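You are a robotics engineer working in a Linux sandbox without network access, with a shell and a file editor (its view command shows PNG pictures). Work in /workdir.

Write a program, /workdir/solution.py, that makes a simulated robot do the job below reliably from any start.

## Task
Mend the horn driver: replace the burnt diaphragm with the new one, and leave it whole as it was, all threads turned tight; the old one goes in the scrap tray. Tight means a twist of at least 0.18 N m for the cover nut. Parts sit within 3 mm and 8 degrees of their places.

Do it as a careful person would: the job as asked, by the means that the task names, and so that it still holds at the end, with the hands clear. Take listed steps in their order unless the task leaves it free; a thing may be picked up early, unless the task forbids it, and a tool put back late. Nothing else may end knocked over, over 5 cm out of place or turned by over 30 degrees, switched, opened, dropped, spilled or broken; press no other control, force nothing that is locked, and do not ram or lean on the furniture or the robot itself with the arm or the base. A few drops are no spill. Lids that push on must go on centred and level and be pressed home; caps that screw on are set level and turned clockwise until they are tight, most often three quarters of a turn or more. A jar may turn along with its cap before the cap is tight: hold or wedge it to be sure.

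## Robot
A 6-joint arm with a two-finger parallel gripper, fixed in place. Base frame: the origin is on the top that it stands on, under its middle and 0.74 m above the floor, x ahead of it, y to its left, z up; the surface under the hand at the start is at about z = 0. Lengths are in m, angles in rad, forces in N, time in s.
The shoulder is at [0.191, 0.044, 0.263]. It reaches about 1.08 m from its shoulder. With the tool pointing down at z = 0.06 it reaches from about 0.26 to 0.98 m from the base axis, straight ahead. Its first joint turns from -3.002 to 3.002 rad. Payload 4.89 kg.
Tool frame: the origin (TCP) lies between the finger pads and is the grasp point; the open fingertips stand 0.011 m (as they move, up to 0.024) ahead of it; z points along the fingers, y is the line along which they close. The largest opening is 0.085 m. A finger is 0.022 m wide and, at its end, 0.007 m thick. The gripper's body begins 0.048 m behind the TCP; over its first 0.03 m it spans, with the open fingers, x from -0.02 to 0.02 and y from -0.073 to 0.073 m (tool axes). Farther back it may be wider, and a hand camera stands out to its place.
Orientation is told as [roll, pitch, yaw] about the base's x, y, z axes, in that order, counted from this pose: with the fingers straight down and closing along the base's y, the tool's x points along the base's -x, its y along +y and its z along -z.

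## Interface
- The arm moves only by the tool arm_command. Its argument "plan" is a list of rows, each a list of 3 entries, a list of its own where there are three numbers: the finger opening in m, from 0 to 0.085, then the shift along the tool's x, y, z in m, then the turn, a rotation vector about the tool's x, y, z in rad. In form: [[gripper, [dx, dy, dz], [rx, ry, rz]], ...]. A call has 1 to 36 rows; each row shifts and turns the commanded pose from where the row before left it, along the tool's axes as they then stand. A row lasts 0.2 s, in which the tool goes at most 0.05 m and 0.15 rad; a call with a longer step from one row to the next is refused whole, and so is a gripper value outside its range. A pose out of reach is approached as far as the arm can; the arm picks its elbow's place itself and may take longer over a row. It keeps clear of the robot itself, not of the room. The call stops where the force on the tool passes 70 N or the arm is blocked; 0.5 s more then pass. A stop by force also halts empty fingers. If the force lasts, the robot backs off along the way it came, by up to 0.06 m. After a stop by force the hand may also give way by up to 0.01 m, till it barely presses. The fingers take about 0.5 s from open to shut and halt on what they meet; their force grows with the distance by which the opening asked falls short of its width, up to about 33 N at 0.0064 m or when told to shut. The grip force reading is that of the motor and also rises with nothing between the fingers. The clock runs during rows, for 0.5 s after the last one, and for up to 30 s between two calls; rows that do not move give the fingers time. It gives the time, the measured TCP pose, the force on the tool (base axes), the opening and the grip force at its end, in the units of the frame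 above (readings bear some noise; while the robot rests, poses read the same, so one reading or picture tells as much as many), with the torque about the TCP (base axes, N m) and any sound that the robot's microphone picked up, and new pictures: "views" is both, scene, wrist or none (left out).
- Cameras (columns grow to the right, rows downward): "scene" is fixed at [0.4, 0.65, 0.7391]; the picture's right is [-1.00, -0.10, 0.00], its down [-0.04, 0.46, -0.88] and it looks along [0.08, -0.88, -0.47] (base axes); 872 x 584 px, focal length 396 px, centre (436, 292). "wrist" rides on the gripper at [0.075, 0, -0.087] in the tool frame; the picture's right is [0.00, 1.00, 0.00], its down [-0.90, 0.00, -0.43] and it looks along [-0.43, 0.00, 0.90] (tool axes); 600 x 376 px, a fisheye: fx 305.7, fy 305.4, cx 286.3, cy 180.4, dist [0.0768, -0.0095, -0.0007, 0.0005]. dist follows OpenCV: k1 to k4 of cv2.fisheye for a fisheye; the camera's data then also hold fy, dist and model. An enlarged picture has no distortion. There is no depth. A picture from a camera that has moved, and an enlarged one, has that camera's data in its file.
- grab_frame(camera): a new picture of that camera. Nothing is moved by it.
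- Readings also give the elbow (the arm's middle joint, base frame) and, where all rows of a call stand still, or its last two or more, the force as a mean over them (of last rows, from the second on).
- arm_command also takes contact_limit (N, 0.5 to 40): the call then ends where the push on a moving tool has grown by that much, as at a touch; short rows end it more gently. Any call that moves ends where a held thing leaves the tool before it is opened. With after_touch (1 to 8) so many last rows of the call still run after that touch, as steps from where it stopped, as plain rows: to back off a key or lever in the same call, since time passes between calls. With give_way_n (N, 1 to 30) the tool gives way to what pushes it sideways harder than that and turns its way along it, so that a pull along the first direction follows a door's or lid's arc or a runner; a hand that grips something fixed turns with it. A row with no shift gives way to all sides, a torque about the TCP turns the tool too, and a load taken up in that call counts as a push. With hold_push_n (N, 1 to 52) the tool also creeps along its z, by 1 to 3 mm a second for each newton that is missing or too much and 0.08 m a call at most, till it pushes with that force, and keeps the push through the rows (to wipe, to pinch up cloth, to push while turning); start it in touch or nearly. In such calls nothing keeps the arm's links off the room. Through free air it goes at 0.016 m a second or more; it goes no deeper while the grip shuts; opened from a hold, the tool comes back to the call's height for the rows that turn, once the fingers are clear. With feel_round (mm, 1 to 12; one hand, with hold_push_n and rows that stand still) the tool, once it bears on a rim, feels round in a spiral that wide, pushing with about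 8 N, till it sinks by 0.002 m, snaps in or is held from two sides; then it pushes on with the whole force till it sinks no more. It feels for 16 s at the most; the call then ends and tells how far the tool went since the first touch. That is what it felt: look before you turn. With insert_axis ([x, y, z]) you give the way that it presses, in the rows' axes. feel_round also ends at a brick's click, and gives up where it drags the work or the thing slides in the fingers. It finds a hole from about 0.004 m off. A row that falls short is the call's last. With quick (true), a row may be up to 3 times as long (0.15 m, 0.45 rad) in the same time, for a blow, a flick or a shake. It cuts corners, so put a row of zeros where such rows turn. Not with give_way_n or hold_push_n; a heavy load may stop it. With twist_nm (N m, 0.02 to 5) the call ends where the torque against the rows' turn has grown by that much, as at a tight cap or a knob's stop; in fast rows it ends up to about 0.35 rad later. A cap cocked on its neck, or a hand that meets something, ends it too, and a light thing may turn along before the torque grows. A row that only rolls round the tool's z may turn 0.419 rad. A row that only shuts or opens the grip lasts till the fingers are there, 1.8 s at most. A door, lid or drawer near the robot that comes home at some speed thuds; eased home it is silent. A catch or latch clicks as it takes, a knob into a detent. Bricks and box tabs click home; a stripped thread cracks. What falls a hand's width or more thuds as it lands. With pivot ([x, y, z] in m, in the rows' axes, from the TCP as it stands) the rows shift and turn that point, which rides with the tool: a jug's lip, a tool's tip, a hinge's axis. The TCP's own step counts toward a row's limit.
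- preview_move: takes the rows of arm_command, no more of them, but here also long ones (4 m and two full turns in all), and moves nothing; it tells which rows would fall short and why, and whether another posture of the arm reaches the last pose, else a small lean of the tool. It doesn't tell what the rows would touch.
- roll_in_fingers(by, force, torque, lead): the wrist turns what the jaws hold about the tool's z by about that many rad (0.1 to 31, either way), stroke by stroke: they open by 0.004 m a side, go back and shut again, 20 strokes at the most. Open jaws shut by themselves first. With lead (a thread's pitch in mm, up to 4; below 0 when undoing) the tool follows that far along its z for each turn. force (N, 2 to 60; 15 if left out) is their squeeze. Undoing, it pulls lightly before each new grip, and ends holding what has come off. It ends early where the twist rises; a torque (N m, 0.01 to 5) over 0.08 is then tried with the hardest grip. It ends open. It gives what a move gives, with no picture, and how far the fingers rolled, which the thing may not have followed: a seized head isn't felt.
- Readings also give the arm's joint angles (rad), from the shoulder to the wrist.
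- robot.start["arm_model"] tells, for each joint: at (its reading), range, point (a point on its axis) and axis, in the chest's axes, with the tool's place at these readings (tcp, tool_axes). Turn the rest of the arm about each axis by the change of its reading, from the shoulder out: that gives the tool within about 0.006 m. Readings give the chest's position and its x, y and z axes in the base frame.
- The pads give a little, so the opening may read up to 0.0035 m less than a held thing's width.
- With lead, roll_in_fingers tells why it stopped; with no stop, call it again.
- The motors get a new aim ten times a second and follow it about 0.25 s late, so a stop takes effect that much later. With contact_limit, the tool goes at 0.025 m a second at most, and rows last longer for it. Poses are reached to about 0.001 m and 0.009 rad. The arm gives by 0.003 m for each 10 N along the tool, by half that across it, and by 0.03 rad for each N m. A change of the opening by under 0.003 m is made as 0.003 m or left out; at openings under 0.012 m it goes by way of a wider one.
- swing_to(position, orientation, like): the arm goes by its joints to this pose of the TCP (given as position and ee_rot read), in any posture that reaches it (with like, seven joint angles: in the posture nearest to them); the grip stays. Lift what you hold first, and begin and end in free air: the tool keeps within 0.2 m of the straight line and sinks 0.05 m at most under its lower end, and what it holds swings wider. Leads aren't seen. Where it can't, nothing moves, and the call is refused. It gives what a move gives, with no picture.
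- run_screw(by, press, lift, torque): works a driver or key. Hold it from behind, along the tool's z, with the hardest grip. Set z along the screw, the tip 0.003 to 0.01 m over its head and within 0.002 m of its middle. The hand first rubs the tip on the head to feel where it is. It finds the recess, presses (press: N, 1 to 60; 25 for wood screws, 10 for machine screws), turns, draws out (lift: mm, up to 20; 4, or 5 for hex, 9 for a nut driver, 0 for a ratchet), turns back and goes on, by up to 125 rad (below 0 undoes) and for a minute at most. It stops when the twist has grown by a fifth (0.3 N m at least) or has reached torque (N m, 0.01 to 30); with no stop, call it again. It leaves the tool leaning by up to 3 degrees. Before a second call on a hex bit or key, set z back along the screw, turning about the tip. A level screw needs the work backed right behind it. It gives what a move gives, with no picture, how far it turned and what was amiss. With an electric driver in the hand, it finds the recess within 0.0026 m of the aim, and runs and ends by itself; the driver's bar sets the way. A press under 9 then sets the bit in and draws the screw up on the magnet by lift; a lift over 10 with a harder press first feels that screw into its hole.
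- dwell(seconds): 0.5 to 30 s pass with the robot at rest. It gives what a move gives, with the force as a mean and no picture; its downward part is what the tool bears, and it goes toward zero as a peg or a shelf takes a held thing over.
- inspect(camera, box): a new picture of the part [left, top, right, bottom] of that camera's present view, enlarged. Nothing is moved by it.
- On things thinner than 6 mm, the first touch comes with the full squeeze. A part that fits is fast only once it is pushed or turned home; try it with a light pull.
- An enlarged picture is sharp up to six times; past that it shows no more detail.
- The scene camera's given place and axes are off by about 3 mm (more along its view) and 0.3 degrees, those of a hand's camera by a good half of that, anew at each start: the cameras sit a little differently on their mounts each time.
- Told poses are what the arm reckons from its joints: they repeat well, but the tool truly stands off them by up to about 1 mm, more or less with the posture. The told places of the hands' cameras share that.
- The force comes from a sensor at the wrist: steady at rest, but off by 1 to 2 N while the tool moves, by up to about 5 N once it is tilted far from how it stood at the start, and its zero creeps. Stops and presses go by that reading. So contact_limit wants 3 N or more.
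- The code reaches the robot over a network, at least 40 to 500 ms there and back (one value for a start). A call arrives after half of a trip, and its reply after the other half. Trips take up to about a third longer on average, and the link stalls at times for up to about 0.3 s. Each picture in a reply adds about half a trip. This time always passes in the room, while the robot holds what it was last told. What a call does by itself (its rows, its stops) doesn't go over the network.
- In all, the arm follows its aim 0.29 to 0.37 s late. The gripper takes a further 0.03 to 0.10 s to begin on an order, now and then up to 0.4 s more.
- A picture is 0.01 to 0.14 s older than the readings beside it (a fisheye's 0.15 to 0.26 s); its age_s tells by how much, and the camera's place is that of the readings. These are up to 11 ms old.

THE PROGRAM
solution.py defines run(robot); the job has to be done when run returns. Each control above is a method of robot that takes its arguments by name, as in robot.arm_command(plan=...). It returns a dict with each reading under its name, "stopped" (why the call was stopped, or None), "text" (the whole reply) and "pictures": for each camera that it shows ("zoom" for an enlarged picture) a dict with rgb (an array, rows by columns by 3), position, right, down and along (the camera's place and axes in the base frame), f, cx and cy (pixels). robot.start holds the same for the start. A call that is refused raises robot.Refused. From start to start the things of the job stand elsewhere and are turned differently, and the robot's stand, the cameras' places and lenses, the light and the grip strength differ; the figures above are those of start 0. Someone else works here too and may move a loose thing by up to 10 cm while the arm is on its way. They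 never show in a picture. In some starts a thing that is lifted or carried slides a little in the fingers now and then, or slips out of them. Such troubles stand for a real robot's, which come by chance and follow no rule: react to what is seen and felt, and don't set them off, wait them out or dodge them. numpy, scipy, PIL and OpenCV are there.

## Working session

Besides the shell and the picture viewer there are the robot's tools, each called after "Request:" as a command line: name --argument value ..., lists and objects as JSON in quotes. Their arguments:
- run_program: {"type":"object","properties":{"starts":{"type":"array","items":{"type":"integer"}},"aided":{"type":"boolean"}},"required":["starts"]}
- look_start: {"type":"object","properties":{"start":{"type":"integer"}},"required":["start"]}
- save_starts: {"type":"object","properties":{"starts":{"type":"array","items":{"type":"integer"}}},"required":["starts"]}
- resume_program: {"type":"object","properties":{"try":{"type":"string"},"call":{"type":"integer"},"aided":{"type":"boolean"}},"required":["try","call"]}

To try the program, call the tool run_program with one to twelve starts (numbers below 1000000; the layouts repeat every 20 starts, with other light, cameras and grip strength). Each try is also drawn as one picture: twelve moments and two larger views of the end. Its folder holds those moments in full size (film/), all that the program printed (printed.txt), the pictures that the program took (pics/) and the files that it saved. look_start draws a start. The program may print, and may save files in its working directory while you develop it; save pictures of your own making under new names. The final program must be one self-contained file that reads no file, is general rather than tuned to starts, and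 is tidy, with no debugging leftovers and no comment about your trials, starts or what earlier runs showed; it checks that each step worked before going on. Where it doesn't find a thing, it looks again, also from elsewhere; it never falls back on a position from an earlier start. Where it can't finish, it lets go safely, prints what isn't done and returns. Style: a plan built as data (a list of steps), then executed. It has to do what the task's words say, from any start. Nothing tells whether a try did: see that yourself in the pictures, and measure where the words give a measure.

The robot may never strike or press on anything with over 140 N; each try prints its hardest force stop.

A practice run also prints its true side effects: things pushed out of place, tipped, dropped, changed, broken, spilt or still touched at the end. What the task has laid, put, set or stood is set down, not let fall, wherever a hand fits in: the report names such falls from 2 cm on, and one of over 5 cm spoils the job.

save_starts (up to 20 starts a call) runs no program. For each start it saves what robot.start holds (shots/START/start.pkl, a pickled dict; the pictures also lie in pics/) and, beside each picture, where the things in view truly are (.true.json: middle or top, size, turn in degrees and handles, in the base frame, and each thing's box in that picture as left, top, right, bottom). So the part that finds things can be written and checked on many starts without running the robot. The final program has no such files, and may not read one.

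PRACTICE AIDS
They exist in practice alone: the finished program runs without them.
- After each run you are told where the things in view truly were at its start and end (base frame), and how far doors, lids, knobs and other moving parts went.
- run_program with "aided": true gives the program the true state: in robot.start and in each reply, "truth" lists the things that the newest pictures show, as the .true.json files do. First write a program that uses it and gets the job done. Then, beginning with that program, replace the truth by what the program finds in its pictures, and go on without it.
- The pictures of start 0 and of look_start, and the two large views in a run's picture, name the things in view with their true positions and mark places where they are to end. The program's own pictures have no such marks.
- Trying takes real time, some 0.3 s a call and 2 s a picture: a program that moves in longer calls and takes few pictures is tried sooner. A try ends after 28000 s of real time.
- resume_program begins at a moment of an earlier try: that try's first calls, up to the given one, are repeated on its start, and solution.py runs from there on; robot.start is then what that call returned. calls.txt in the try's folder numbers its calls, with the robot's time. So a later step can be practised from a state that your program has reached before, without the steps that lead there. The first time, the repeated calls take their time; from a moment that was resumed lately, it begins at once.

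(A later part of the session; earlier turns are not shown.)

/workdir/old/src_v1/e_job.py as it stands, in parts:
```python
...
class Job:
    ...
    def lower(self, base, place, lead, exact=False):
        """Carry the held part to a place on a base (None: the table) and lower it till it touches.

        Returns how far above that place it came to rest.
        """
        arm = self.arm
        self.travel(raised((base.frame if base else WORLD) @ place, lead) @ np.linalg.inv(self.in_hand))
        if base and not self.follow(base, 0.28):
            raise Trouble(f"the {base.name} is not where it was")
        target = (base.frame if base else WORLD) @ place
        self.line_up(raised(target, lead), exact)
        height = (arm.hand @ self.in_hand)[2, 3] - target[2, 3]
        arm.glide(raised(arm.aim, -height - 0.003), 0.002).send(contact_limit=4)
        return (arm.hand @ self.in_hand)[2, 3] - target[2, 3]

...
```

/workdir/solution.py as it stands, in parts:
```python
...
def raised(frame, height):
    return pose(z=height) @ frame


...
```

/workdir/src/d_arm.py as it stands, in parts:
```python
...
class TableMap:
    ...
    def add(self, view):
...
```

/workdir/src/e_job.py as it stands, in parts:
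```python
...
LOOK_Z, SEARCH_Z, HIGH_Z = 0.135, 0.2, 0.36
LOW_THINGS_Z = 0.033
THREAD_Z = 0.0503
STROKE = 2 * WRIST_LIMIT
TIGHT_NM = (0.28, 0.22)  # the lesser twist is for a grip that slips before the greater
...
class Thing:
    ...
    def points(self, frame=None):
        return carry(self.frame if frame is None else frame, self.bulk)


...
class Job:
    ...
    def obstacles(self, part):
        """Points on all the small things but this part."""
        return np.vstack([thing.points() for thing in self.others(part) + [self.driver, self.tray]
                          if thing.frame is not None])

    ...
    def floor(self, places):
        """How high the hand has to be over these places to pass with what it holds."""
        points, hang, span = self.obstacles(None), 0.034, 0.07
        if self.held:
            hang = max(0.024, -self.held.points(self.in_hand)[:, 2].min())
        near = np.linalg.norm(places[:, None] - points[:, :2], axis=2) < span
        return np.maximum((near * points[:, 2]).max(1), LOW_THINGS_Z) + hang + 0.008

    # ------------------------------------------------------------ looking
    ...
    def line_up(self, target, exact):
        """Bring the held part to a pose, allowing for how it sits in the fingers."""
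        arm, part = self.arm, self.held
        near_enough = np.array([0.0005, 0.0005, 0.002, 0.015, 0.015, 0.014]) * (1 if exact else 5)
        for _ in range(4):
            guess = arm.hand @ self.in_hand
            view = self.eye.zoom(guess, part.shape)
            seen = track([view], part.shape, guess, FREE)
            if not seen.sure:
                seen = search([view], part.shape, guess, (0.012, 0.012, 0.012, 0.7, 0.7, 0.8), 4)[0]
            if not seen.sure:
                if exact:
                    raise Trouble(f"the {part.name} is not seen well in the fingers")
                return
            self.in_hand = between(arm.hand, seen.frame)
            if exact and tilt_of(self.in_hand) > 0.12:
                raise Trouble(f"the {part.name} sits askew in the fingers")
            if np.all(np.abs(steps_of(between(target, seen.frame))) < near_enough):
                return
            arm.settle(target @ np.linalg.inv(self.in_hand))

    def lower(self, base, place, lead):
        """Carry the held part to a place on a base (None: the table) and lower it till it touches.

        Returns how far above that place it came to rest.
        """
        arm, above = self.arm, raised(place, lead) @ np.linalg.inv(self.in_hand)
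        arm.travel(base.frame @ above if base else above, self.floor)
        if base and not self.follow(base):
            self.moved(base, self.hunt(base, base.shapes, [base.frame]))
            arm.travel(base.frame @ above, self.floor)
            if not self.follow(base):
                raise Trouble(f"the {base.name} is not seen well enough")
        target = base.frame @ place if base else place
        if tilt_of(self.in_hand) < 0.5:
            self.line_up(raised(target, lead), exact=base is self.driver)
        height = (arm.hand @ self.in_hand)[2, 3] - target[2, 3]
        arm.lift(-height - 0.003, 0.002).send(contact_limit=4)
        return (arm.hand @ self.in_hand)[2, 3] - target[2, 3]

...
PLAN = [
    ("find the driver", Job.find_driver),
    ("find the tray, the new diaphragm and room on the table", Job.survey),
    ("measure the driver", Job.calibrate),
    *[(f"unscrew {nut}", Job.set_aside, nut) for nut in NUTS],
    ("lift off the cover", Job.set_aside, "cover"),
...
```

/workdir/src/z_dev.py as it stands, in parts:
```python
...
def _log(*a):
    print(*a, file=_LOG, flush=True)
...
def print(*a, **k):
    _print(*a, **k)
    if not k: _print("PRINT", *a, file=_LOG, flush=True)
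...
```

View /workdir/runs/037_start488315/film.png

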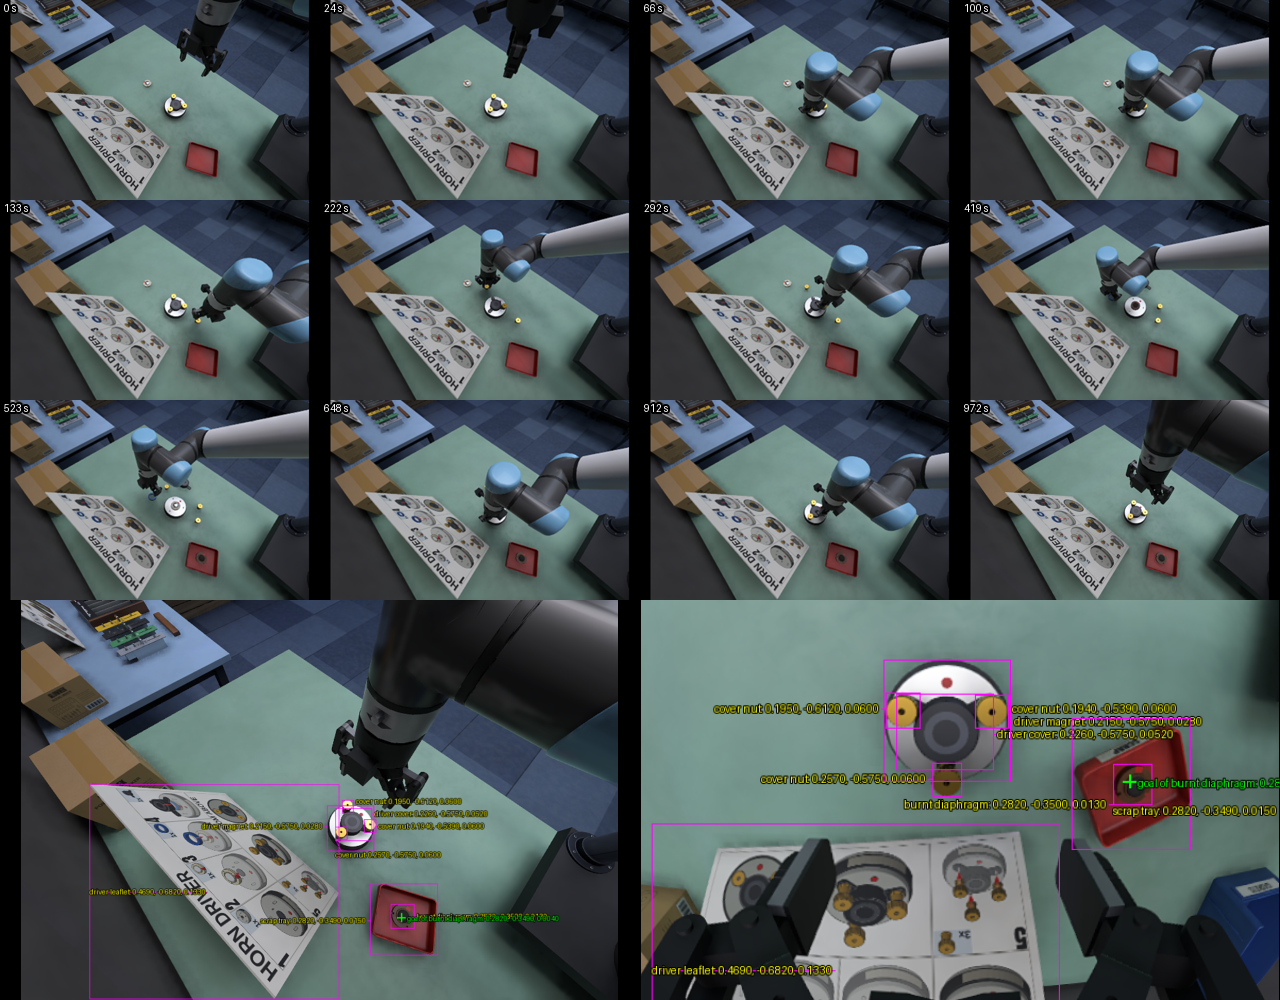

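```bash
cd /workdir; sed -n 444,502p runs/037_start488315/log.txt | cut -c1-220
```

```text
LOCATE clamp ring
MEASURE clamp ring
VISIT driver
   253 arm_ 4  t 546.0 [0.1902, -0.6, 0.1349] [-0.003, 0.002, 0.004] F [-0.06, -0.24, -0.33] Tz -0.01 gap 0.058 q6 -1.58 
   254 inspect
       track driver magnet (0.1903 -0.6007 0.0000 yaw -179.9 tilt 0.0) e0.89 b1.00 a0.77 
   255 inspect
       track clamp ring (0.1906 -0.6001 0.0504 yaw -179.8 tilt 0.2) e0.97 b1.00 a1.00 
   -> True (0.1908 -0.6001 0.0500 yaw -179.8 tilt 0.0)
===== put the cover back 546.0
LOCATE cover
MEASURE cover
GRASP cover
   -> (0.0297 -0.6705 0.0295 yaw 153.5 tilt 0.0)
   257 arm_ 15  t 551.8 [0.0294, -0.6697, 0.0894] [0.002, 0.0, -0.466] F [-0.05, -0.04, 0.59] Tz 0.01 gap 0.0672 q6 -1.353 
   258 inspect
       track driver cover (0.0298 -0.6706 0.0000 yaw 153.4 tilt 0.2) e0.84 b1.00 a1.00 
   -> True (0.0297 -0.6705 0.0000 yaw 153.5 tilt 0.0)
GRASP cover
   -> (0.0297 -0.6705 0.0295 yaw 153.5 tilt 0.0)
PICK cover
GRASP cover
   -> (0.0297 -0.6705 0.0295 yaw 153.5 tilt 0.0)
   261 arm_ 4  t 554.6 [0.0293, -0.6702, 0.0563] [0.002, 0.0, -0.466] F [0.34, -0.35, 0.0] Tz -0.01 gap 0.0672 q6 -1.353 
   262 arm_ 2  t 555.8 [0.0293, -0.6702, 0.0563] [0.002, 0.0, -0.466] F [0.7, -0.1, 0.3] Tz 0.0 gap 0.0672 q6 -1.353 
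   263 arm_ 2  t 557.0 [0.0305, -0.6711, 0.0564] [0.002, 0.0, -0.466] F [0.3, -0.2, 0.6] Tz 0.01 gap 0.0672 q6 -1.351 
   264 arm_ 2  t 558.2 [0.0297, -0.6703, 0.0564] [0.002, 0.0, -0.457] F [0.2, -0.3, 0.7] Tz 0.0 gap 0.0672 q6 -1.361 
   265 arm_ 7 {'contact_limit': 6} t 560.4 [0.0298, -0.6702, 0.0288] [0.002, 0.0, -0.457] F [0.4, -0.6, 0.5] Tz 0.01 gap 0.0672 q6 -1.361 
   266 arm_ 3  t 561.9 [0.0297, -0.6702, 0.0292] [-0.007, 0.002, -0.466] F [0.33, -0.23, 0.87] Tz 0.0 gap 0.0568 q6 -1.351 
   267 arm_ 7 {'contact_limit': 10} t 564.7 [0.0297, -0.6699, 0.0528] [0.0, -0.002, -0.466] F [0.8, 0.1, -0.6] Tz -0.03 gap 0.0568 q6 -1.351 
LOWER driver  0.024
   268 arm_ 15  t 568.5 [0.1844, -0.6066, 0.1014] [-0.037, 0.016, -0.002] F [-15.26, -14.82, 14.08] Tz -0.09 gap 0.0568 q6 -1.58 
   269 inspect
       track driver magnet (0.1977 -0.5965 0.0000 yaw 175.3 tilt 0.0) e0.12 b0.36 a0.50 
       track driver magnet (0.1968 -0.5939 0.0000 yaw -179.9 tilt 0.0) e0.10 b0.38 a0.46 
HUNT driver  
   271 arm_ 12  t 572.9 [0.1905, -0.5996, 0.3572] [0.006, -0.009, 0.004] F [0.1, 0.31, -0.26] Tz -0.01 gap 0.0568 q6 -1.583 
   272 grab_frame
       search driver magnet (0.2151 -0.5778 0.0000 yaw -179.5 tilt 0.0) e0.82 b0.99 a0.75 
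   273 inspect
       search driver magnet (0.2158 -0.5774 0.0000 yaw -179.0 tilt 0.0) e0.86 b1.00 a0.75 
   274 arm_ 17  t 578.9 [0.2168, -0.576, 0.0916] [-0.005, -0.005, 0.016] F [2.26, -1.31, 0.88] Tz 0.13 gap 0.0568 q6 -1.55 
   275 inspect
       track driver magnet (0.2153 -0.5772 0.0000 yaw -179.0 tilt 0.0) e0.65 b1.00 a0.71 
LINE_UP 
   276 inspect
       track driver cover (0.2150 -0.5768 0.0515 yaw -179.6 tilt 3.5) e0.71 b1.00 a0.27 
   277 arm_ 3  t 581.9 [0.2145, -0.5761, 0.1034] [0.0, -0.063, 0.024] F [0.8, -0.3, -0.5] Tz 0.0 gap 0.0568 q6 -1.587 
   278 arm_ 2  t 583.1 [0.215, -0.5768, 0.104] [0.0, -0.063, 0.024] F [0.4, -0.2, -0.4] Tz 0.0 gap 0.0568 q6 -1.585 
   279 inspect
       track driver cover (0.2156 -0.5771 0.0642 yaw -179.2 tilt 0.1) e0.71 b1.00 a0.27 
   in hand (0.0019 0.0003 -0.0398 yaw -0.5 tilt 3.7)
   280 arm_ 14 {'contact_limit': 4} t 587.7 [0.2148, -0.5768, 0.0798] [-0.002, -0.063, 0.024] F [0.1, -0.6, 1.2] Tz 0.0 gap 0.0568 q6 -1.585 stopped in row 14: the force on the tool changed by as much as was asked; the c
   rest height -0.0000
RELEASE
   281 arm_ 7  t 590.1 [0.2115, -0.5766, 0.1392] [-0.002, -0.063, 0.024] F [0.2, -0.4, -0.1] Tz 0.0 gap 0.0676 q6 -1.592 
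LOCATE cover
MEASURE cover
VISIT driver
```

```bash
cd /workdir; cat src/d_arm.py
```

```text
# ---------------------------------------------------------------- the arm

WIDE_OPEN = 0.085
WRIST_LIMIT = 2.98
NEAREST, FARTHEST = 0.285, 0.93
TOOL_SIGNS = (1, -1, -1)


def finger_reach(opening):
    """How far the fingertips stand ahead of the grasp point."""
    return 0.024 - 0.013 * (opening / WIDE_OPEN) ** 2.5


class Arm:
    """Moves the hand (z up, x toward its camera). Rows are gathered, then sent together."""

    def __init__(self, robot):
        start = robot.start
        self.robot, self.rows, self.load = robot, [], None
        self.note(start)
        self.aim, self.opening = self.hand, min(self.gap, WIDE_OPEN)
        self.axis = np.add(start["chest position"], start["arm_model"]["point"][0])[:2]
        (radius, bearing), first = self.polar(self.hand), start["joint angles"][0]
        self.offset = radius * np.sin(bearing - first)
        self.roll_zero = self.roll - first + yaw_of(self.hand)

    def note(self, reading):
        self.reading, self.gap = reading, reading["finger_gap"]
        self.roll = reading["joint angles"][6]
        self.hand = pose(*reading["position"])
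        self.hand[:3, :3] = Rotation.from_euler("xyz", reading["ee_rot"]).as_matrix()
        self.hand = self.hand @ pose(yaw=PI)

    def call(self, control, **arguments):
        try:
            return getattr(self.robot, control)(**arguments)
        except self.robot.Refused as refusal:
            raise Trouble(f"{control} was refused: {refusal}") from refusal

    def command(self, control, **arguments):
        """Use a control that moves the hand by itself, and go on from where it ends."""
        self.note(self.call(control, **arguments))
        self.aim = self.hand

    def polar(self, frame):
        x, y = frame[:2, 3] - self.axis
        return np.array([np.hypot(x, y), np.arctan2(y, x)])

    def joints_at(self, frame):
        """The first joint's angle and the wrist's roll, with the hand upright in this pose."""
        radius, bearing = self.polar(frame)
        first = bearing - np.arcsin(np.clip(self.offset / radius, -1, 1))
        return np.array([first, wrap(first - yaw_of(frame) + self.roll_zero)])

    def row(self, step):
        step = np.r_[np.round(step[:3], 4), np.round(step[3:], 3)]
        self.aim = self.aim @ nudge(step)
        self.rows.append([self.opening, *(step.reshape(2, 3) * TOOL_SIGNS).tolist()])
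        return self

    def wait(self, count=1):
        for _ in range(count):
            self.row(np.zeros(6))
        return self

    def fingers(self, opening):
        self.opening = round(float(min(opening, WIDE_OPEN)), 4)
        return self.wait()

    def open_wide(self):
        if self.opening < WIDE_OPEN:
            self.fingers(WIDE_OPEN).send()

    def glide(self, goal, pace=0.04):
        start, way = self.aim, steps_of(between(self.aim, goal))
        shift, turn = np.linalg.norm(way.reshape(2, 3), axis=1)
        if shift > 1e-4 or turn > 1e-3:
            count = int(np.ceil(max(shift / pace, turn / 0.14)))
            for share in np.linspace(0, 1, count + 1)[1:]:
                self.row(steps_of(between(self.aim, start @ nudge(way * share))))
        return self

    def lift(self, height, pace=0.015):
        return self.glide(raised(self.aim, height), pace)

    def spin(self, angle, rise=0.0):
        """Roll anticlockwise about the fingers' axis, rising along it meanwhile."""
        count = int(np.ceil(abs(angle) / 0.415))
        for lift in np.diff(np.round(np.linspace(0, rise, count + 1), 4)):
            self.row(np.array([0, 0, lift, 0, 0, angle / count]))
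        return self

    def send(self, **options):
        """Run the gathered rows. True if they ended at a touch or twist that was asked for."""
        rows, self.rows = self.rows, []
        end, self.aim = self.aim, self.hand
        for first in range(0, len(rows), 36):
            self.command("arm_command", plan=rows[first:first + 36], views="none", **options)
            stop = self.reading["stopped"] or ""
            lost = self.load and ("left the tool" in stop or self.gap < self.load - 0.003)
            short = "out of reach" in self.reading["text"]
            if stop or lost or short:
                if "row's line" not in stop:
                    self.command("dwell", seconds=0.5)
                if lost:
                    self.load = None
                    raise Slipped("the part left the fingers")
                if short or not options:
                    raise Trouble(stop or "a pose is out of reach")
                return True
        self.aim = end @ nudge(0.3 * steps_of(between(end, self.hand)))
        return False

    def settle(self, goal):
        """Correct the hand's pose by its readings."""
        for _ in range(3):
            miss = steps_of(between(self.hand, goal))
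            if np.all(np.abs(miss) < (0.0004, 0.0004, 0.001, 0.008, 0.008, 0.01)):
                return
            self.aim = self.aim @ nudge(0.5 * steps_of(between(self.aim, self.hand)))
            self.glide(goal, 0.01).wait().send()

    def route(self, goal, floor):
        """Poses that lead up, round the base and down; floor(places) is the least height there."""
        start, way = self.aim, steps_of(between(self.aim, goal))
        if np.hypot(*way[:2]) < 0.005 and np.linalg.norm(way[3:]) < 0.3:
            return [goal]
        swing, roll = self.joints_at(goal) - self.joints_at(start)
        turn = swing - roll
        share = np.linspace(0, 1, int(max(apart(start, goal) / 0.019, abs(turn) / 0.13)) + 2)
        radius, bearing = np.linspace(self.polar(start), self.polar(goal), len(share)).T
        places = self.axis + np.clip(radius, NEAREST, FARTHEST)[:, None] * unit(bearing)
        spans = np.linalg.norm(places[:, None] - places, axis=2)
        level = start[2, 3] if start[2, 3] > 0.19 else min(start[2, 3], goal[2, 3])
        heights = np.maximum((floor(places) - spans).max(1), level)
        return [pose(*place, z, yaw_of(start) + turn * part)
                for place, z, part in zip(places, heights, share)] + [goal]

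    def travel(self, goal, floor):
        *way, goal = self.route(goal, floor)
        pace = 0.028 if self.load else 0.045
        for index, frame in enumerate(way):
            corner = index in (0, len(way) - 1) and abs(frame[2, 3] - goal[2, 3]) > 0.005
            self.glide(frame, pace).wait(int(corner))
        self.glide(goal, pace).wait(2).send()

    def reaches(self, goal, floor, then=()):
        """Whether the way to a goal, and on to further poses, is within the arm's reach."""
        way = self.route(goal, floor)
        way = [self.aim] + way[:-2:4] + way[-2:] + list(then)
        plan = [[self.opening, *(steps_of(between(*pair)).reshape(2, 3) * TOOL_SIGNS).tolist()]
                for pair in zip(way, way[1:])]
        return "every row is in reach" in self.call("preview_move", plan=plan)["text"]

    def swing(self, goal):
        """Go to a pose by the joints; where that flips the wrist, come back. True if it stays."""
        joints = self.reading["joint angles"]
        for frame in (goal, self.hand):
            self.command("swing_to", position=frame[:3, 3].tolist(), like=joints,
                         orientation=[0, 0, float(wrap(yaw_of(frame) + PI))])
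            if self.reading["joint angles"][5] * joints[5] > 0:
                return frame is goal
        return False

    def stand(self, over, z, floor):
        """Look down on a place; where that is out of reach, turn the hand and stand back."""
        for back in (0, 0.25 * z, 0.45 * z):
            for turn in (0, PI / 2, -PI / 2, PI):
                goal = levelled(over, z) @ pose(yaw=turn) @ pose(back)
                if self.reaches(goal, floor):
                    return self.travel(goal, floor)
        raise Trouble("no place to look from is in reach")


class Eye:
    """The camera on the hand."""

    def __init__(self, arm):
        self.arm, self.camera = arm, Camera()
        self.first = View(arm.robot.start["pictures"]["wrist"], self.camera).balanced()
        self.seat = between(arm.hand, self.first.told)

    def wide(self):
        reply = self.arm.call("grab_frame", camera="wrist")
        return View(reply["pictures"]["wrist"], self.camera).balanced()

    def zoom(self, frame, shape, margin=0.008):
        """An enlarged picture of a thing at this pose."""
        rim = carry(frame, halo(shape.radius + margin, shape.height)[:, :3])
        pixels = self.first.project(rim, self.arm.hand @ self.seat)
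        size = np.array(self.first.rgb.shape[1::-1])
        middle = np.clip((pixels.min(0) + pixels.max(0)) / 2, 0, size)
        half = max(np.ptp(pixels, axis=0).max() / 2, 40)
        box = np.r_[np.maximum(middle - half, 0), np.minimum(middle + half, size)].astype(int)
        reply = self.arm.call("inspect", camera="wrist", box=box.tolist())
        return View(reply["pictures"]["zoom"], self.camera)


class TableMap:
    """Where the table has been seen to be bare.

    room is each cell's distance from anything else; open leaves small things out of account.
    """

    CELL = 0.01

    def __init__(self):
        axis = np.arange(-120, 121) * self.CELL
        self.places = np.stack(np.meshgrid(axis, axis, indexing="ij"), -1)
        self.bare = np.zeros(self.places.shape[:2], np.uint8)
        self.room = self.open = np.zeros(self.bare.shape)

    def distances(self, frame):
        return np.linalg.norm(self.places - frame[:2, 3], axis=2)

    def add(self, view):
        pixels = view.project(np.dstack([self.places, np.zeros(self.bare.shape)]))
        table = view.sample(cv2.medianBlur(view.colour("table"), 5), pixels) > 0.5
        self.bare |= table & (self.distances(view.told) < 0.75)
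        _, labels, stats, _ = cv2.connectedComponentsWithStats(1 - self.bare, connectivity=4)
        small = stats[labels, cv2.CC_STAT_AREA] * self.CELL ** 2 < 0.03
        self.room, self.open = (cv2.distanceTransform(mask, cv2.DIST_L2, 5) * self.CELL
                                for mask in (self.bare, self.bare | small))

    def block(self, frame):
        self.room = np.minimum(self.room, self.distances(frame))

    def open_at(self, places):
        cells = np.round((places - self.places[0, 0]) / self.CELL).astype(int)
        return self.open[tuple(np.clip(cells, 0, len(self.open) - 1).T)]
```

```bash
cd /workdir; cat src/a_head.py | head -70; python3 - <<'E'
import glob,re,collections
rows=[]
for p in sorted(glob.glob('runs/0[23]*/log.txt')):
    part=None
    for l in open(p):
        if l.startswith('PICK'): part=l.split()[1]; 
        m=re.match(r"\s+in hand \((\S+) (\S+) (\S+) yaw (\S+) tilt (\S+)\)",l)
        if m and part: rows.append((part,p,*map(float,m.groups())))
nom={'nut':-0.0455,'cover':-0.0295,'clamp':-0.024,'burnt':-0.024,'new':-0.024}
print(len(rows))
for r in rows:
    dz=r[4]-nom[r[0]]
    if r[6]<8 and (abs(dz)>0.003 or abs(r[2])>0.004): print(r[0],r[1][5:-8],r[2:],round(dz,4))
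E
```

```text
"""Mend the horn driver: take it apart, scrap the burnt diaphragm, fit the new one, close it up.

Things are found by fitting models of their edges and colours to pictures. Poses are 4x4
matrices in the base frame. A part's origin is the middle of its foot, and its x axis points
to its red mark; the hand's heading is the side on which its camera stands.
"""
from contextlib import suppress

import cv2
import numpy as np
from scipy.optimize import least_squares
from scipy.spatial.transform import Rotation

PI = np.pi
WORLD = np.eye(4)

PLATE_Z = 0.040
STUD_TOP_Z = 0.055
STUD_RADIUS = 0.042
STUD_ANGLES = (PI, PI / 3, -PI / 3)
NUT_SEAT_Z = 0.045
PITCH = 0.0008
TRAY_FLOOR_Z = 0.004


class Trouble(Exception):
    """A step did not go as it should; it may be tried again."""


class Slipped(Exception):
    """The held part has left the fingers."""


# ---------------------------------------------------------------- geometry

def pose(x=0.0, y=0.0, z=0.0, yaw=0.0):
    c, s = np.cos(yaw), np.sin(yaw)
    return np.array([[c, -s, 0, x], [s, c, 0, y], [0, 0, 1, z], [0, 0, 0, 1.0]])


def nudge(steps):
    """Poses for rows of six numbers: a shift and a rotation vector."""
    steps = np.asarray(steps, float)
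    out = np.zeros(steps.shape[:-1] + (4, 4))
    out[..., :3, :3] = Rotation.from_rotvec(steps[..., 3:]).as_matrix()
    out[..., :3, 3] = steps[..., :3]
    out[..., 3, 3] = 1
    return out


def steps_of(frame):
    return np.r_[frame[:3, 3], Rotation.from_matrix(frame[:3, :3]).as_rotvec()]


def between(first, second):
    return np.linalg.inv(first) @ second


def carry(frame, points):
    return points @ np.swapaxes(frame[..., :3, :3], -1, -2) + frame[..., None, :3, 3]


def raised(frame, height):
    return pose(z=height) @ frame


def levelled(frame, z):
    return pose(*frame[:2, 3], z, yaw_of(frame))


740
nut 021_start66 (-0.0017, -0.0004, -0.0493, 0.1, 1.5) -0.0038
nut 021_start73 (-0.0006, 0.0007, -0.0524, -0.0, 0.1) -0.0069
nut 023_start94 (-0.0014, 0.0004, -0.0489, 0.0, 1.3) -0.0034
clamp 023_start96 (0.0112, -0.0001, -0.0247, -0.3, 0.7) -0.0007
nut 024_start105 (0.0002, 0.0007, -0.0501, 0.0, 0.4) -0.0046
nut 024_start109 (-0.0016, 0.0011, -0.0486, 0.0, 0.4) -0.0031
nut 031_start39008 (-0.001, -0.0, -0.0505, -0.0, 0.9) -0.005
nut 031_start39008 (0.0005, 0.0005, -0.0502, -0.2, 0.9) -0.0047
cover 037_start488315 (0.0019, 0.0003, -0.0398, -0.5, 3.7) -0.0103
nut 037_start615816 (0.0005, 0.0007, -0.0485, 0.0, 0.6) -0.003
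```

```bash
cd /workdir; python3 - <<'E'
import glob,re,numpy as np
# plain (no-limit) calls that ended with a notable force while carrying
for p in sorted(glob.glob('runs/0[23]*/log.txt')):
    ctx=None
    for l in open(p):
        if re.match(r"[A-Z_]{4,}",l): ctx=l.strip()
        m=re.match(r"\s+(\d+) arm_ (\d+)  t \S+ (\[.*?\]) (\[.*?\]) F (\[.*?\])",l)
        if m and ctx and not ctx.startswith(("UNSCREW","SCREW_DOWN")):
            F=np.array(eval(m[5]))
            if np.linalg.norm(F)>9 and abs(eval(m[4])[1])<0.3: print(p[5:-8],ctx,m[1],m[3],m[5])
E
```

```text
023_start84 LOWER   0.012 262 [0.0705, -0.6815, 0.0527] [3.54, 4.58, 23.06]
023_start84 LOWER   0.012 267 [0.0811, -0.7713, 0.0528] [1.43, 3.8, 22.19]
023_start84 LOWER   0.012 272 [0.1507, -0.8301, 0.0524] [1.81, 4.52, 19.73]
037_start488315 LOWER driver  0.024 268 [0.1844, -0.6066, 0.1014] [-15.26, -14.82, 14.08]
```

```bash
cd /workdir; grep -n " 262 arm_" runs/023_start84/log.txt | cut -c1-20; n=$(grep -n " 262 arm_" runs/023_start84/log.txt | cut -d: -f1); sed -n "$((n-22)),$((n+32))p" runs/023_start84/log.txt | cut -c1-200; cat runs/023_start84/printed.txt; grep -n "^RING\|^COVER\|^NUT\|^NEW_D\|^BURNT" -A6 src/b_shapes.py | head -70
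```

```text
477:   262 arm_ 17  
   252 inspect
       track driver magnet (0.2792 -0.5352 0.0000 yaw -162.7 tilt 0.0) e0.07 b0.38 a0.33 TRUE [0.24, -0.599] foot 0.0 yaw -180.0 tilt 0
       track driver magnet (0.2742 -0.5327 0.0000 yaw -180.0 tilt 0.0) e0.02 b0.38 a0.25 TRUE [0.24, -0.599] foot 0.0 yaw -180.0 tilt 0
HUNT driver  
   254 arm_ 12  t 537.6 [0.2791, -0.5279, 0.3596] [0.0, 0.0, 0.003] F [-0.44, -0.43, -0.28] Tz -0.01 gap 0.0566 q6 -1.417 
   255 grab_frame
       search driver magnet (0.2396 -0.5983 0.0000 yaw -178.4 tilt 0.0) e0.96 b0.92 a1.00 TRUE [0.24, -0.599] foot 0.0 yaw -180.0 tilt 0
   256 inspect
       search driver magnet (0.2401 -0.5983 0.0000 yaw -179.5 tilt 0.0) e0.99 b1.00 a1.00 TRUE [0.24, -0.599] foot 0.0 yaw -180.0 tilt 0
   257 arm_ 19  t 544.3 [0.2402, -0.5991, 0.0946] [-0.003, 0.007, 0.012] F [-0.39, -0.91, 0.36] Tz -0.01 gap 0.0566 q6 -1.504 
   258 inspect
       track driver magnet (0.2405 -0.5987 0.0000 yaw -179.7 tilt 0.0) e0.64 b0.98 a0.47 TRUE [0.24, -0.599] foot 0.0 yaw -180.0 tilt 0
LINE_UP 
   259 inspect
       track driver cover (0.2415 -0.5990 0.0688 yaw 164.5 tilt 5.7) e0.08 b1.00 a0.40 TRUE [0.225, -0.603] foot 0.023 yaw -175.0 tilt 99
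       search driver cover (0.2278 -0.5937 0.0754 yaw 149.8 tilt 11.4) e0.12 b0.99 a0.40 TRUE [0.225, -0.603] foot 0.023 yaw -175.0 tilt 99
PRINT put the cover back: the cover is not seen well in the fingers
LET_GO
   260 arm_ 3  t 549.2 [0.2402, -0.5989, 0.1195] [-0.003, 0.007, 0.012] F [-0.7, -1.0, -0.8] Tz -0.01 gap 0.0566 q6 -1.504 
FREE_SPOT cover
   -> (0.0700 -0.6800 0.0000 yaw -179.6 tilt 0.0)
LOWER   0.012
   262 arm_ 17  t 553.8 [0.0705, -0.6815, 0.0527] [-0.007, 0.017, 0.009] F [3.54, 4.58, 23.06] Tz -0.12 gap 0.0566 q6 -1.756 
LINE_UP 
   263 inspect
       track driver cover (0.0665 -0.6752 0.0281 yaw 157.6 tilt 18.7) e0.11 b0.87 a0.73 TRUE [0.055, -0.685] foot -0.018 yaw -176.0 tilt 101
       search driver cover (0.0742 -0.6726 0.0131 yaw 153.9 tilt 20.1) e0.16 b0.98 a0.53 TRUE [0.055, -0.685] foot -0.018 yaw -176.0 tilt 101
   in hand (0.0001 -0.0003 -0.0303 yaw -0.3 tilt 0.0)
   264 arm_ 13 {'contact_limit': 4} t 557.6 [0.0694, -0.6816, 0.0531] [-0.011, 0.016, 0.011] F [0.0, -1.3, 2.4] Tz 0.01 gap 0.0566 q6 -1.761 stopped in row 3: the force on the tool changed by as much 
   rest height 0.0228
   265 arm_ 2  t 558.8 [0.07, -0.6799, 0.0716] [0.002, 0.002, 0.01] F [-0.1, -0.7, -0.6] Tz 0.0 gap 0.0566 q6 -1.765 
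FREE_SPOT cover
   -> (0.0800 -0.7700 0.0000 yaw -179.8 tilt 0.0)
LOWER   0.012
   267 arm_ 12  t 562.3 [0.0811, -0.7713, 0.0528] [-0.005, 0.003, 0.007] F [1.43, 3.8, 22.19] Tz -0.09 gap 0.0566 q6 -1.724 
LINE_UP 
   268 inspect
       track driver cover (0.0780 -0.7640 0.0269 yaw 156.4 tilt 19.5) e0.11 b0.89 a0.60 TRUE [0.065, -0.775] foot -0.018 yaw -176.0 tilt 100
       search driver cover (0.0735 -0.7663 0.0286 yaw 150.7 tilt 20.5) e0.17 b0.90 a0.80 TRUE [0.065, -0.775] foot -0.018 yaw -176.0 tilt 100
   in hand (0.0001 -0.0003 -0.0303 yaw -0.3 tilt 0.0)
   269 arm_ 13 {'contact_limit': 4} t 566.1 [0.0807, -0.7712, 0.0532] [-0.004, -0.004, 0.01] F [-0.8, -1.5, 2.1] Tz 0.0 gap 0.0566 q6 -1.73 stopped in row 3: the force on the tool changed by as much a
   rest height 0.0229
   270 arm_ 2  t 567.3 [0.0807, -0.7691, 0.0723] [0.007, -0.016, 0.01] F [-1.0, -0.9, -0.7] Tz 0.0 gap 0.0566 q6 -1.735 
FREE_SPOT cover
   -> (0.1500 -0.8300 0.0000 yaw -179.8 tilt 0.0)
LOWER   0.012
   272 arm_ 12  t 570.8 [0.1507, -0.8301, 0.0524] [0.002, 0.014, 0.007] F [1.81, 4.52, 19.73] Tz -0.14 gap 0.0566 q6 -1.625 
LINE_UP 
   273 inspect
       track driver cover (0.1490 -0.8240 0.0199 yaw 153.8 tilt 18.7) e0.12 b0.94 a0.65 TRUE [0.135, -0.834] foot -0.018 yaw -176.0 tilt 101
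       search driver cover (0.1492 -0.8253 0.0230 yaw 148.8 tilt 35.8) e0.16 b0.90 a0.80 TRUE [0.135, -0.834] foot -0.018 yaw -176.0 tilt 101
   in hand (0.0001 -0.0003 -0.0303 yaw -0.3 tilt 0.0)
   274 arm_ 13 {'contact_limit': 4} t 574.6 [0.1498, -0.8305, 0.053] [0.0, 0.007, 0.009] F [-0.2, -0.7, 2.6] Tz -0.01 gap 0.0566 q6 -1.632 stopped in row 3: the force on the tool changed by as much as
   rest height 0.0227
   275 arm_ 2  t 575.8 [0.15, -0.8293, 0.0718] [0.01, -0.005, 0.009] F [-0.4, -0.8, -0.6] Tz 0.0 gap 0.0566 q6 -1.635 
unscrew nut 1: the fingers met something on the way to the nut 1
put the cover back: the cover is not seen well in the fingers
The driver is mended and the burnt diaphragm is in the scrap tray.
108:COVER_RINGS = np.vstack([circle(0.01195, 0.0243, 32), circle(0.019, 0.0243, 48)])
109-EAR_EDGES = copies(STUD_ANGLES, outline((0.046, 0.009), (0.034, 0.009), 0.005),
110-                   outline((0.034, -0.009), (0.046, -0.009), 0.005),
111-                   circle(0.00305, 0.005, 12, at=(STUD_RADIUS, 0)))
112:NUT_TOP = np.vstack([circle(0.00282, 0.031, 24), circle(0.012, 0.031, 40)])
113-ON_ITS_SIDE = nudge((0.0155, 0, 0.013, 0, -PI / 2, 0))
114-
115-DRIVER = Shape(0.06, PLATE_Z, [circle(0.0554, PLATE_Z, 96), DOT], PLATE_COLOURS,
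116-               ("table", halo(0.072, PLATE_Z)))
117-WHOLE_DRIVER = Shape(
118-    0.06, 0.076,
--
131:COVER = (
132-    Shape(0.053, 0.024, [COVER_RINGS, circle(0.0285, 0.0225, 40), EAR_EDGES],
133-          [("grey", circle(0.01, 0.024, 8), circle(0.024, 0.024, 20)), ("grey", ears(0.005))],
134-          ("not grey", halo(0.036, 0.024, EARS)), turns=3),
135-    Shape(0.053, 0.024,
136-          [circle(0.0258, 0.024, 60), circle(0.0285, 0.024, 60, skip=EARS),
137-           placed(pose(z=0.019), EAR_EDGES)],
--
143:RING = (
144-    Shape(0.024, 0.010,
145-          [circle(0.02395, 0.010, 72), circle(0.01645, 0.010, 60),
146-           circle(0.02395, 0, 48, facing=LOW)],
147-          [("blue", circle(0.018, 0.010, 20), circle(0.022, 0.010, 20))],
148-          ("not blue", np.vstack([halo(0.027, 0.010), circle(0.006, 0.005, 12)])), turns=0),
149-    on_edge("blue", 0.024, 0.010))
150:NUT = (
151-    Shape(0.013, 0.031, [NUT_TOP, circle(0.0089, 0, 32, facing=LOW)],
152-          [("brass", circle(0.006, 0.031, 10), circle(0.010, 0.031, 16))],
153-          ("not brass", halo(0.017, 0.031)), turns=0),
154-    Shape(0.019, 0.026,
155-          [*[line((-0.014, y), (-0.005, y), 0.013) for y in (0.0127, -0.0127)],
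156-           *[line((-0.001, y), (0.011, y), 0.013, 12) for y in (0.0072, -0.0072)],
--
168:NEW_DIAPHRAGM, BURNT_DIAPHRAGM = diaphragm("grey"), diaphragm("brown")
169-
```

```bash
cd /workdir; cp -r src old/src_run037; python3 - <<'E'
def sub(path, old, new):
    s=open(path).read(); assert s.count(old)==1,(old,s.count(old)); open(path,'w').write(s.replace(old,new))
J='src/e_job.py'; D='src/d_arm.py'
sub(J,"LOW_THINGS_Z = 0.033\n","LOW_THINGS_Z = 0.033\nSLIDE_ROOM = 0.011  # a carried part may slide down in the fingers\n")
sub(J,"""        points, hang, span = self.obstacles(None), 0.034, 0.07
        if self.held:
            hang = max(0.024, -self.held.points(self.in_hand)[:, 2].min())
        near = np.linalg.norm(places[:, None] - points[:, :2], axis=2) < span
        return np.maximum((near * points[:, 2]).max(1), LOW_THINGS_Z) + hang + 0.008
""","""        points, hang, spare = self.obstacles(None), 0.034, 0
        if self.held:
            hang, spare = max(0.024, -self.held.points(self.in_hand)[:, 2].min()), SLIDE_ROOM
        near = np.linalg.norm(places[:, None] - points[:, :2], axis=2) < 0.07
        return np.maximum((near * points[:, 2]).max(1) + spare, LOW_THINGS_Z) + hang + 0.008
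""")
sub(J,"""        arm, above = self.arm, raised(place, lead) @ np.linalg.inv(self.in_hand)
""","""        arm, exact = self.arm, base is self.driver
        above = raised(place, lead + 1.3 * SLIDE_ROOM * exact) @ np.linalg.inv(self.in_hand)
""".replace("1.3 * ",""))
sub(J,"self.line_up(raised(target, lead), exact=base is self.driver)","self.line_up(raised(target, lead), exact)")
sub(J,"""(1 if exact else 5)
        for _ in range(4):""","""(1 if exact else 5)
        for _ in range(5):""")
sub(D,"""        level = start[2, 3] if start[2, 3] > 0.19 else min(start[2, 3], goal[2, 3])
""","""        level = goal[2, 3] if self.load else min(start[2, 3], goal[2, 3])
        level = start[2, 3] if start[2, 3] > 0.19 else level
""")
E
grep -n "def diaphragm" -A12 src/b_shapes.py; src/build.sh src/z_dev.py 2>&1 | tail -2; cat src/build.sh; wc -l solution.py
```

```text
79:def diaphragm(colour):
80-    """A diaphragm's shapes: dome up, dome down, and on its rim."""
81-    notches = (2 * PI / 3, -2 * PI / 3)
82-    cuts = [(0, 0.26)] + [(angle, 0.13) for angle in notches]
83-    rim = np.vstack([
84-        circle(0.02395, 0.010, 90, skip=cuts), circle(0.02395, 0, 60, facing=LOW, skip=cuts),
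85-        copies(notches, line((0.020, -0.0012), (0.020, 0.0012), 0.010, 4),
86-               *[line((0.0207, y), (0.0233, y), 0.010, 4) for y in (0.002, -0.002)])])
87-    face = np.vstack([circle(radius, 0.010, 24, skip=cuts) for radius in (0.019, 0.022)])
88-    mark = [line((0.0175, y), (0.0232, y), 0.0101, 12) for y in (0.005, -0.005)]
89-    mark += [line((x, -0.004), (x, 0.004), 0.0101) for x in (0.0168, 0.0241)]
90-    red = [line((x, -0.003), (x, 0.003), 0.010, 3) for x in (0.019, 0.022)]
91-    on_dome = pose(z=0.008)
cat: src/z_dev.py: No such file or directory
1510 ../solution.py
#!/bin/bash
cd /workdir/src; cat a_head.py b_shapes.py c_vision.py d_arm.py e_job.py "$@" > ../solution.py; python3 -m py_compile ../solution.py && wc -l ../solution.py
1510 solution.py
```

```bash
cd /workdir; cat > src/h_slide.py <<'E'

# ======== dev harness: take parts higher than the program believes, as after a slide
_SLID = {"cover": 0.0095, "nut": 0.008, "clamp": 0.003, "new": 0.003}
_mounting, _once = [False], set()
_mount, _pick, _grasp = Job.mount, Job.pick, Job.grasp
def mount(self, name):
    _mounting[0] = True
    return _mount(self, name)
def pick(self, part):
    d = _SLID.get(part.name.split()[0], 0)
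    if not _mounting[0] or part.name in _once or not d:
        return _pick(self, part)
    _once.add(part.name)
    self.grasp = lambda p: raised(_grasp(self, p), d)
    try: _pick(self, part)
    finally: del self.grasp
    self.in_hand = raised(self.in_hand, d)
    _log("INJECTED SLIDE", part.name, d)
Job.mount, Job.pick = mount, pick
PLAN[:] = [(s[0], mount, *s[2:]) if s[1] is _mount else s for s in PLAN]
E
src/build.sh z_dev.py h_slide.py
```

```text
1612 ../solution.py
```

Request:
run_program --starts '[488315,1022,1027,1034]'

```text
start 488315: the program ran to its end; ended at 967 s after 455 calls; force stops 0; side effects: none; picture: runs/038_start488315/film.png
truly, at the start (base frame, m): new diaphragm middle [0.19, -0.827, 0.009], turned 22.0 degrees; driver cover middle [0.2, -0.6, 0.052], turned -90.0 degrees; cover nut middle [0.232, -0.6, 0.06], turned -90.0 degrees; cover nut middle [0.169, -0.564, 0.06], turned -90.0 degrees; cover nut middle [0.169, -0.636, 0.06], turned -90.0 degrees; scrap top [0.282, -0.349, 0.004], turned -61.0 degrees; driver magnet middle [0.19, -0.6, 0.028], turned -90.0 degrees; driver leaflet middle [0.469, -0.682, 0.133], turned -84.0 degrees; scrap tray middle [0.282, -0.349, 0.015], turned -61.0 degrees
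truly, at the end (base frame, m): driver cover middle [0.2, -0.599, 0.052], turned -90.0 degrees; cover nut middle [0.232, -0.599, 0.06], turned 30.0 degrees; cover nut middle [0.169, -0.562, 0.06], turned 27.0 degrees; cover nut middle [0.169, -0.635, 0.06], turned 28.0 degrees; burnt diaphragm middle [0.282, -0.351, 0.013], turned -90.0 degrees; scrap top [0.282, -0.349, 0.004], turned -61.0 degrees; driver magnet middle [0.19, -0.599, 0.028], turned -90.0 degrees; driver leaflet middle [0.469, -0.682, 0.133], turned -84.0 degrees; scrap tray middle [0.282, -0.349, 0.015], turned -61.0 degrees
screw nut 1 on tight: the nut 1 is not between the fingers
screw nut 2 on tight: the nut 2 is not between the fingers
screw nut 3 on tight: the nut 3 is not between the fingers
The driver is mended and the burnt diaphragm is in the scrap tray.

start 1022: the program ran to its end; ended at 1002 s after 463 calls; force stops 0; side effects: none; picture: runs/038_start1022/film.png
truly, at the start (base frame, m): new diaphragm middle [0.559, -0.481, 0.009], turned -5.0 degrees; driver cover middle [0.46, -0.389, 0.052], turned 135.0 degrees; cover nut middle [0.437, -0.412, 0.06], turned 135.0 degrees; cover nut middle [0.507, -0.393, 0.06], turned 135.0 degrees; cover nut middle [0.456, -0.341, 0.06], turned 135.0 degrees; scrap top [0.656, -0.672, 0.004], turned 175.0 degrees; driver magnet middle [0.467, -0.382, 0.028], turned 135.0 degrees; driver leaflet middle [0.293, -0.697, 0.133], turned 139.0 degrees
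truly, at the end (base frame, m): driver cover middle [0.46, -0.389, 0.052], turned 136.0 degrees; cover nut middle [0.437, -0.411, 0.06], turned 94.0 degrees; cover nut middle [0.507, -0.392, 0.06], turned 89.0 degrees; cover nut middle [0.455, -0.341, 0.06], turned 97.0 degrees; burnt diaphragm middle [0.657, -0.672, 0.013], turned 135.0 degrees; scrap top [0.656, -0.672, 0.004], turned 175.0 degrees; driver magnet middle [0.467, -0.381, 0.028], turned 135.0 degrees; driver leaflet middle [0.293, -0.697, 0.133], turned 139.0 degrees; scrap tray middle [0.656, -0.672, 0.015], turned 175.0 degrees
screw nut 1 on tight: the nut 1 is not between the fingers
screw nut 2 on tight: the nut 2 is not between the fingers
screw nut 3 on tight: the nut 3 is not between the fingers
The driver is mended and the burnt diaphragm is in the scrap tray.

start 1027: the program ran to its end; ended at 1081 s after 474 calls; force stops 0; side effects: none; picture: runs/038_start1027/film.png
truly, at the start (base frame, m): new diaphragm middle [0.182, -0.768, 0.009], turned -65.0 degrees; driver cover middle [0.2, -0.55, 0.052], turned -90.0 degrees; cover nut middle [0.232, -0.55, 0.06], turned -90.0 degrees; cover nut middle [0.169, -0.514, 0.06], turned -90.0 degrees; cover nut middle [0.169, -0.586, 0.06], turned -90.0 degrees; scrap top [0.222, -0.304, 0.004], turned -88.0 degrees
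truly, at the end (base frame, m): driver cover middle [0.2, -0.55, 0.052], turned -90.0 degrees; cover nut middle [0.232, -0.549, 0.06], turned 29.0 degrees; cover nut middle [0.169, -0.513, 0.06], turned 31.0 degrees; cover nut middle [0.169, -0.586, 0.06], turned 29.0 degrees; burnt diaphragm middle [0.221, -0.305, 0.013], turned -90.0 degrees; scrap top [0.222, -0.304, 0.004], turned -88.0 degrees; driver magnet middle [0.19, -0.549, 0.028], turned -90.0 degrees; scrap tray middle [0.222, -0.304, 0.015], turned -88.0 degrees; driver leaflet middle [0.529, -0.527, 0.133], turned -84.0 degrees
screw nut 1 on tight: the nut 1 is not between the fingers
screw nut 2 on tight: the nut 2 is not between the fingers
screw nut 3 on tight: the nut 3 is not between the fingers
The driver is mended and the burnt diaphragm is in the scrap tray.

start 1034: the program ran to its end; ended at 1074 s after 451 calls; force stops 0; side effects: none; picture: runs/038_start1034/film.png
truly, at the start (base frame, m): new diaphragm middle [0.465, -0.262, 0.009], turned -114.0 degrees; driver cover middle [0.6, -0.25, 0.052], turned -180.0 degrees; cover nut middle [0.6, -0.282, 0.06], turned -180.0 degrees; cover nut middle [0.636, -0.219, 0.06], turned -180.0 degrees; cover nut middle [0.564, -0.219, 0.06], turned -180.0 degrees; scrap top [0.923, -0.22, 0.004], turned -170.0 degrees; driver leaflet middle [0.512, -0.521, 0.133], turned -177.0 degrees; stock carton middle [0.08, -0.64, 0.07], turned -175.0 degrees
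truly, at the end (base frame, m): driver cover middle [0.599, -0.25, 0.052], turned -180.0 degrees; cover nut middle [0.599, -0.282, 0.06], turned 160.0 degrees; cover nut middle [0.635, -0.218, 0.06], turned 150.0 degrees; cover nut middle [0.562, -0.219, 0.06], turned 157.0 degrees; burnt diaphragm middle [0.924, -0.22, 0.013], turned -180.0 degrees; scrap top [0.923, -0.22, 0.004], turned -170.0 degrees; driver magnet middle [0.599, -0.24, 0.028], turned -180.0 degrees; driver leaflet middle [0.512, -0.521, 0.133], turned -177.0 degrees; scrap tray middle [0.923, -0.22, 0.015], turned -170.0 degrees
screw nut 1 on tight: the nut 1 is not between the fingers
screw nut 2 on tight: the nut 2 is not between the fingers
screw nut 3 on tight: the nut 3 is not between the fingers
The driver is mended and the burnt diaphragm is in the scrap tray.
```

```bash
cd /workdir; for s in 488315 1022 1027 1034; do echo == $s; awk '/===== fit the new/{f=1} f' runs/038_start$s/log.txt | grep -A5 "^LOWER driver" | grep -E "arm_|track driver m" | cut -c1-125 | head -4; awk '/===== fit the new/{f=1} f' runs/038_start$s/log.txt | grep -E "INJECTED|in hand|rest h|FEEL" | tr '\n' ' ' | sed 's/INJECTED SLIDE/\nINJ/g; s/   */ /g' | cut -c1-330; echo; done
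```

```text
== 488315
   184 arm_ 36  t 437.9 [0.19, -0.6009, 0.0969] [-0.002, -0.002, -0.009] F [0.7, -1.0, 0.5] Tz 0.0 gap 0.0476 q6 -1.569 
   185 arm_ 4  t 439.5 [0.1901, -0.6009, 0.091] [-0.002, 0.0, -0.002] F [0.37, -0.82, 0.35] Tz 0.01 gap 0.0476 q6 -1.576 
       track driver magnet (0.1900 -0.6001 0.0000 yaw -180.0 tilt 0.0) e0.74 b1.00 a0.79 
   208 arm_ 13  t 470.5 [0.1903, -0.6004, 0.0956] [0.003, 0.009, -0.002] F [0.29, -0.71, 0.3] Tz -0.01 gap 0.0481 q6 -1.571 

INJ new diaphragm 0.003 in hand (0.0002 0.0008 -0.0264 yaw 0.1 tilt 0.2) rest height 0.0003 
INJ clamp ring 0.003 in hand (0.0002 0.0006 -0.0268 yaw 0.3 tilt 0.4) rest height 0.0003 
INJ cover 0.0095 in hand (0.0000 0.0005 -0.0393 yaw -0.3 tilt 0.3) rest height 0.0002 in hand (-0.0002 0.0009 -0.0455 yaw 0.0 tilt 0.2) rest height -0.0003 in hand (-0.0002 0.0010 -0.0450 yaw 0.4 tilt 0.0) rest height -0.0003 in hand (0.0001 0.0003 -0.0456 yaw 0.2 tilt 0.2) rest height -0.0002 

== 1022
   183 arm_ 36  t 429.2 [0.4679, -0.3818, 0.0925] [0.002, 0.0, -2.349] F [-0.47, -1.04, 0.24] Tz -0.01 gap 0.0476 q6 1.354 
       track driver magnet (0.4673 -0.3820 0.0000 yaw 45.0 tilt 0.0) e0.75 b1.00 a0.88 
   203 arm_ 14  t 455.6 [0.4679, -0.381, 0.0957] [0.0, 0.0, -2.351] F [-0.47, -0.45, 0.41] Tz -0.01 gap 0.048 q6 1.356 
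       track driver magnet (0.4672 -0.3820 0.0000 yaw 45.2 tilt 0.0) e0.73 b0.82 a0.88 

INJ new diaphragm 0.003 in hand (-0.0003 -0.0006 -0.0267 yaw -0.2 tilt 0.4) rest height 0.0004 
INJ clamp ring 0.003 in hand (0.0001 -0.0006 -0.0269 yaw -0.3 tilt 0.2) rest height 0.0002 
INJ cover 0.0095 in hand (0.0006 -0.0005 -0.0396 yaw -0.2 tilt 0.2) rest height -0.0001 in hand (0.0006 -0.0007 -0.0457 yaw 0.1 tilt 0.1) rest height -0.0005 in hand (0.0001 -0.0008 -0.0455 yaw -0.2 tilt 0.3) rest height -0.0001 in hand (0.0001 -0.0004 -0.0449 yaw -0.3 tilt 0.5) rest height 0.0003 

== 1027
   203 arm_ 18  t 477.4 [0.1896, -0.5496, 0.091] [-0.005, 0.0, 0.002] F [0.24, 0.14, 0.18] Tz 0.0 gap 0.0476 q6 -1.581 
       track driver magnet (0.1903 -0.5494 0.0000 yaw -179.9 tilt 0.0) e0.75 b1.00 a0.83 
   223 arm_ 13  t 509.8 [0.1904, -0.5489, 0.0956] [-0.002, 0.002, 0.002] F [0.02, 0.33, 0.37] Tz 0.01 gap 0.048 q6 -1.58 
       track driver magnet (0.1904 -0.5494 0.0000 yaw -180.0 tilt 0.0) e0.69 b0.73 a0.80 

INJ new diaphragm 0.003 in hand (0.0000 -0.0003 -0.0267 yaw 0.1 tilt 0.3) rest height 0.0003 
INJ clamp ring 0.003 in hand (0.0006 -0.0001 -0.0262 yaw -0.0 tilt 0.3) rest height 0.0006 
INJ cover 0.0095 in hand (0.0006 0.0001 -0.0387 yaw 0.1 tilt 0.2) rest height 0.0004 in hand (0.0003 -0.0000 -0.0444 yaw 0.1 tilt 0.5) rest height 0.0007 in hand (0.0000 0.0001 -0.0446 yaw 0.1 tilt 0.3) rest height 0.0007 in hand (0.0007 0.0002 -0.0455 yaw 0.1 tilt 0.2) rest height -0.0001 

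== 1034
   183 arm_ 15  t 466.4 [0.5996, -0.2398, 0.0919] [-0.004, -0.003, -1.571] F [-0.21, -0.68, 0.06] Tz 0.03 gap 0.0481 q6 0.925
       track driver magnet (0.5996 -0.2395 0.0000 yaw 90.3 tilt 0.0) e0.75 b0.95 a0.83 
   205 arm_ 15  t 500.0 [0.5995, -0.2397, 0.0975] [0.002, -0.004, -1.564] F [0.05, -0.66, 0.07] Tz 0.04 gap 0.0481 q6 0.918 
       track driver magnet (0.5996 -0.2396 0.0000 yaw 90.3 tilt 0.0) e0.71 b0.77 a0.83 

INJ new diaphragm 0.003 in hand (-0.0001 -0.0001 -0.0273 yaw 0.3 tilt 0.2) rest height -0.0000 
INJ clamp ring 0.003 in hand (-0.0002 0.0001 -0.0276 yaw -0.0 tilt 0.1) rest height 0.0001 
INJ cover 0.0095 in hand (-0.0003 -0.0000 -0.0395 yaw -0.1 tilt 0.3) rest height 0.0002 in hand (-0.0009 -0.0003 -0.0448 yaw 0.1 tilt 0.2) rest height -0.0001 in hand (-0.0001 -0.0002 -0.0453 yaw 0.1 tilt 0.3) rest height -0.0002 in hand (-0.0002 -0.0002 -0.0454 yaw 0.1 tilt 0.3) rest height -0.0001 
```

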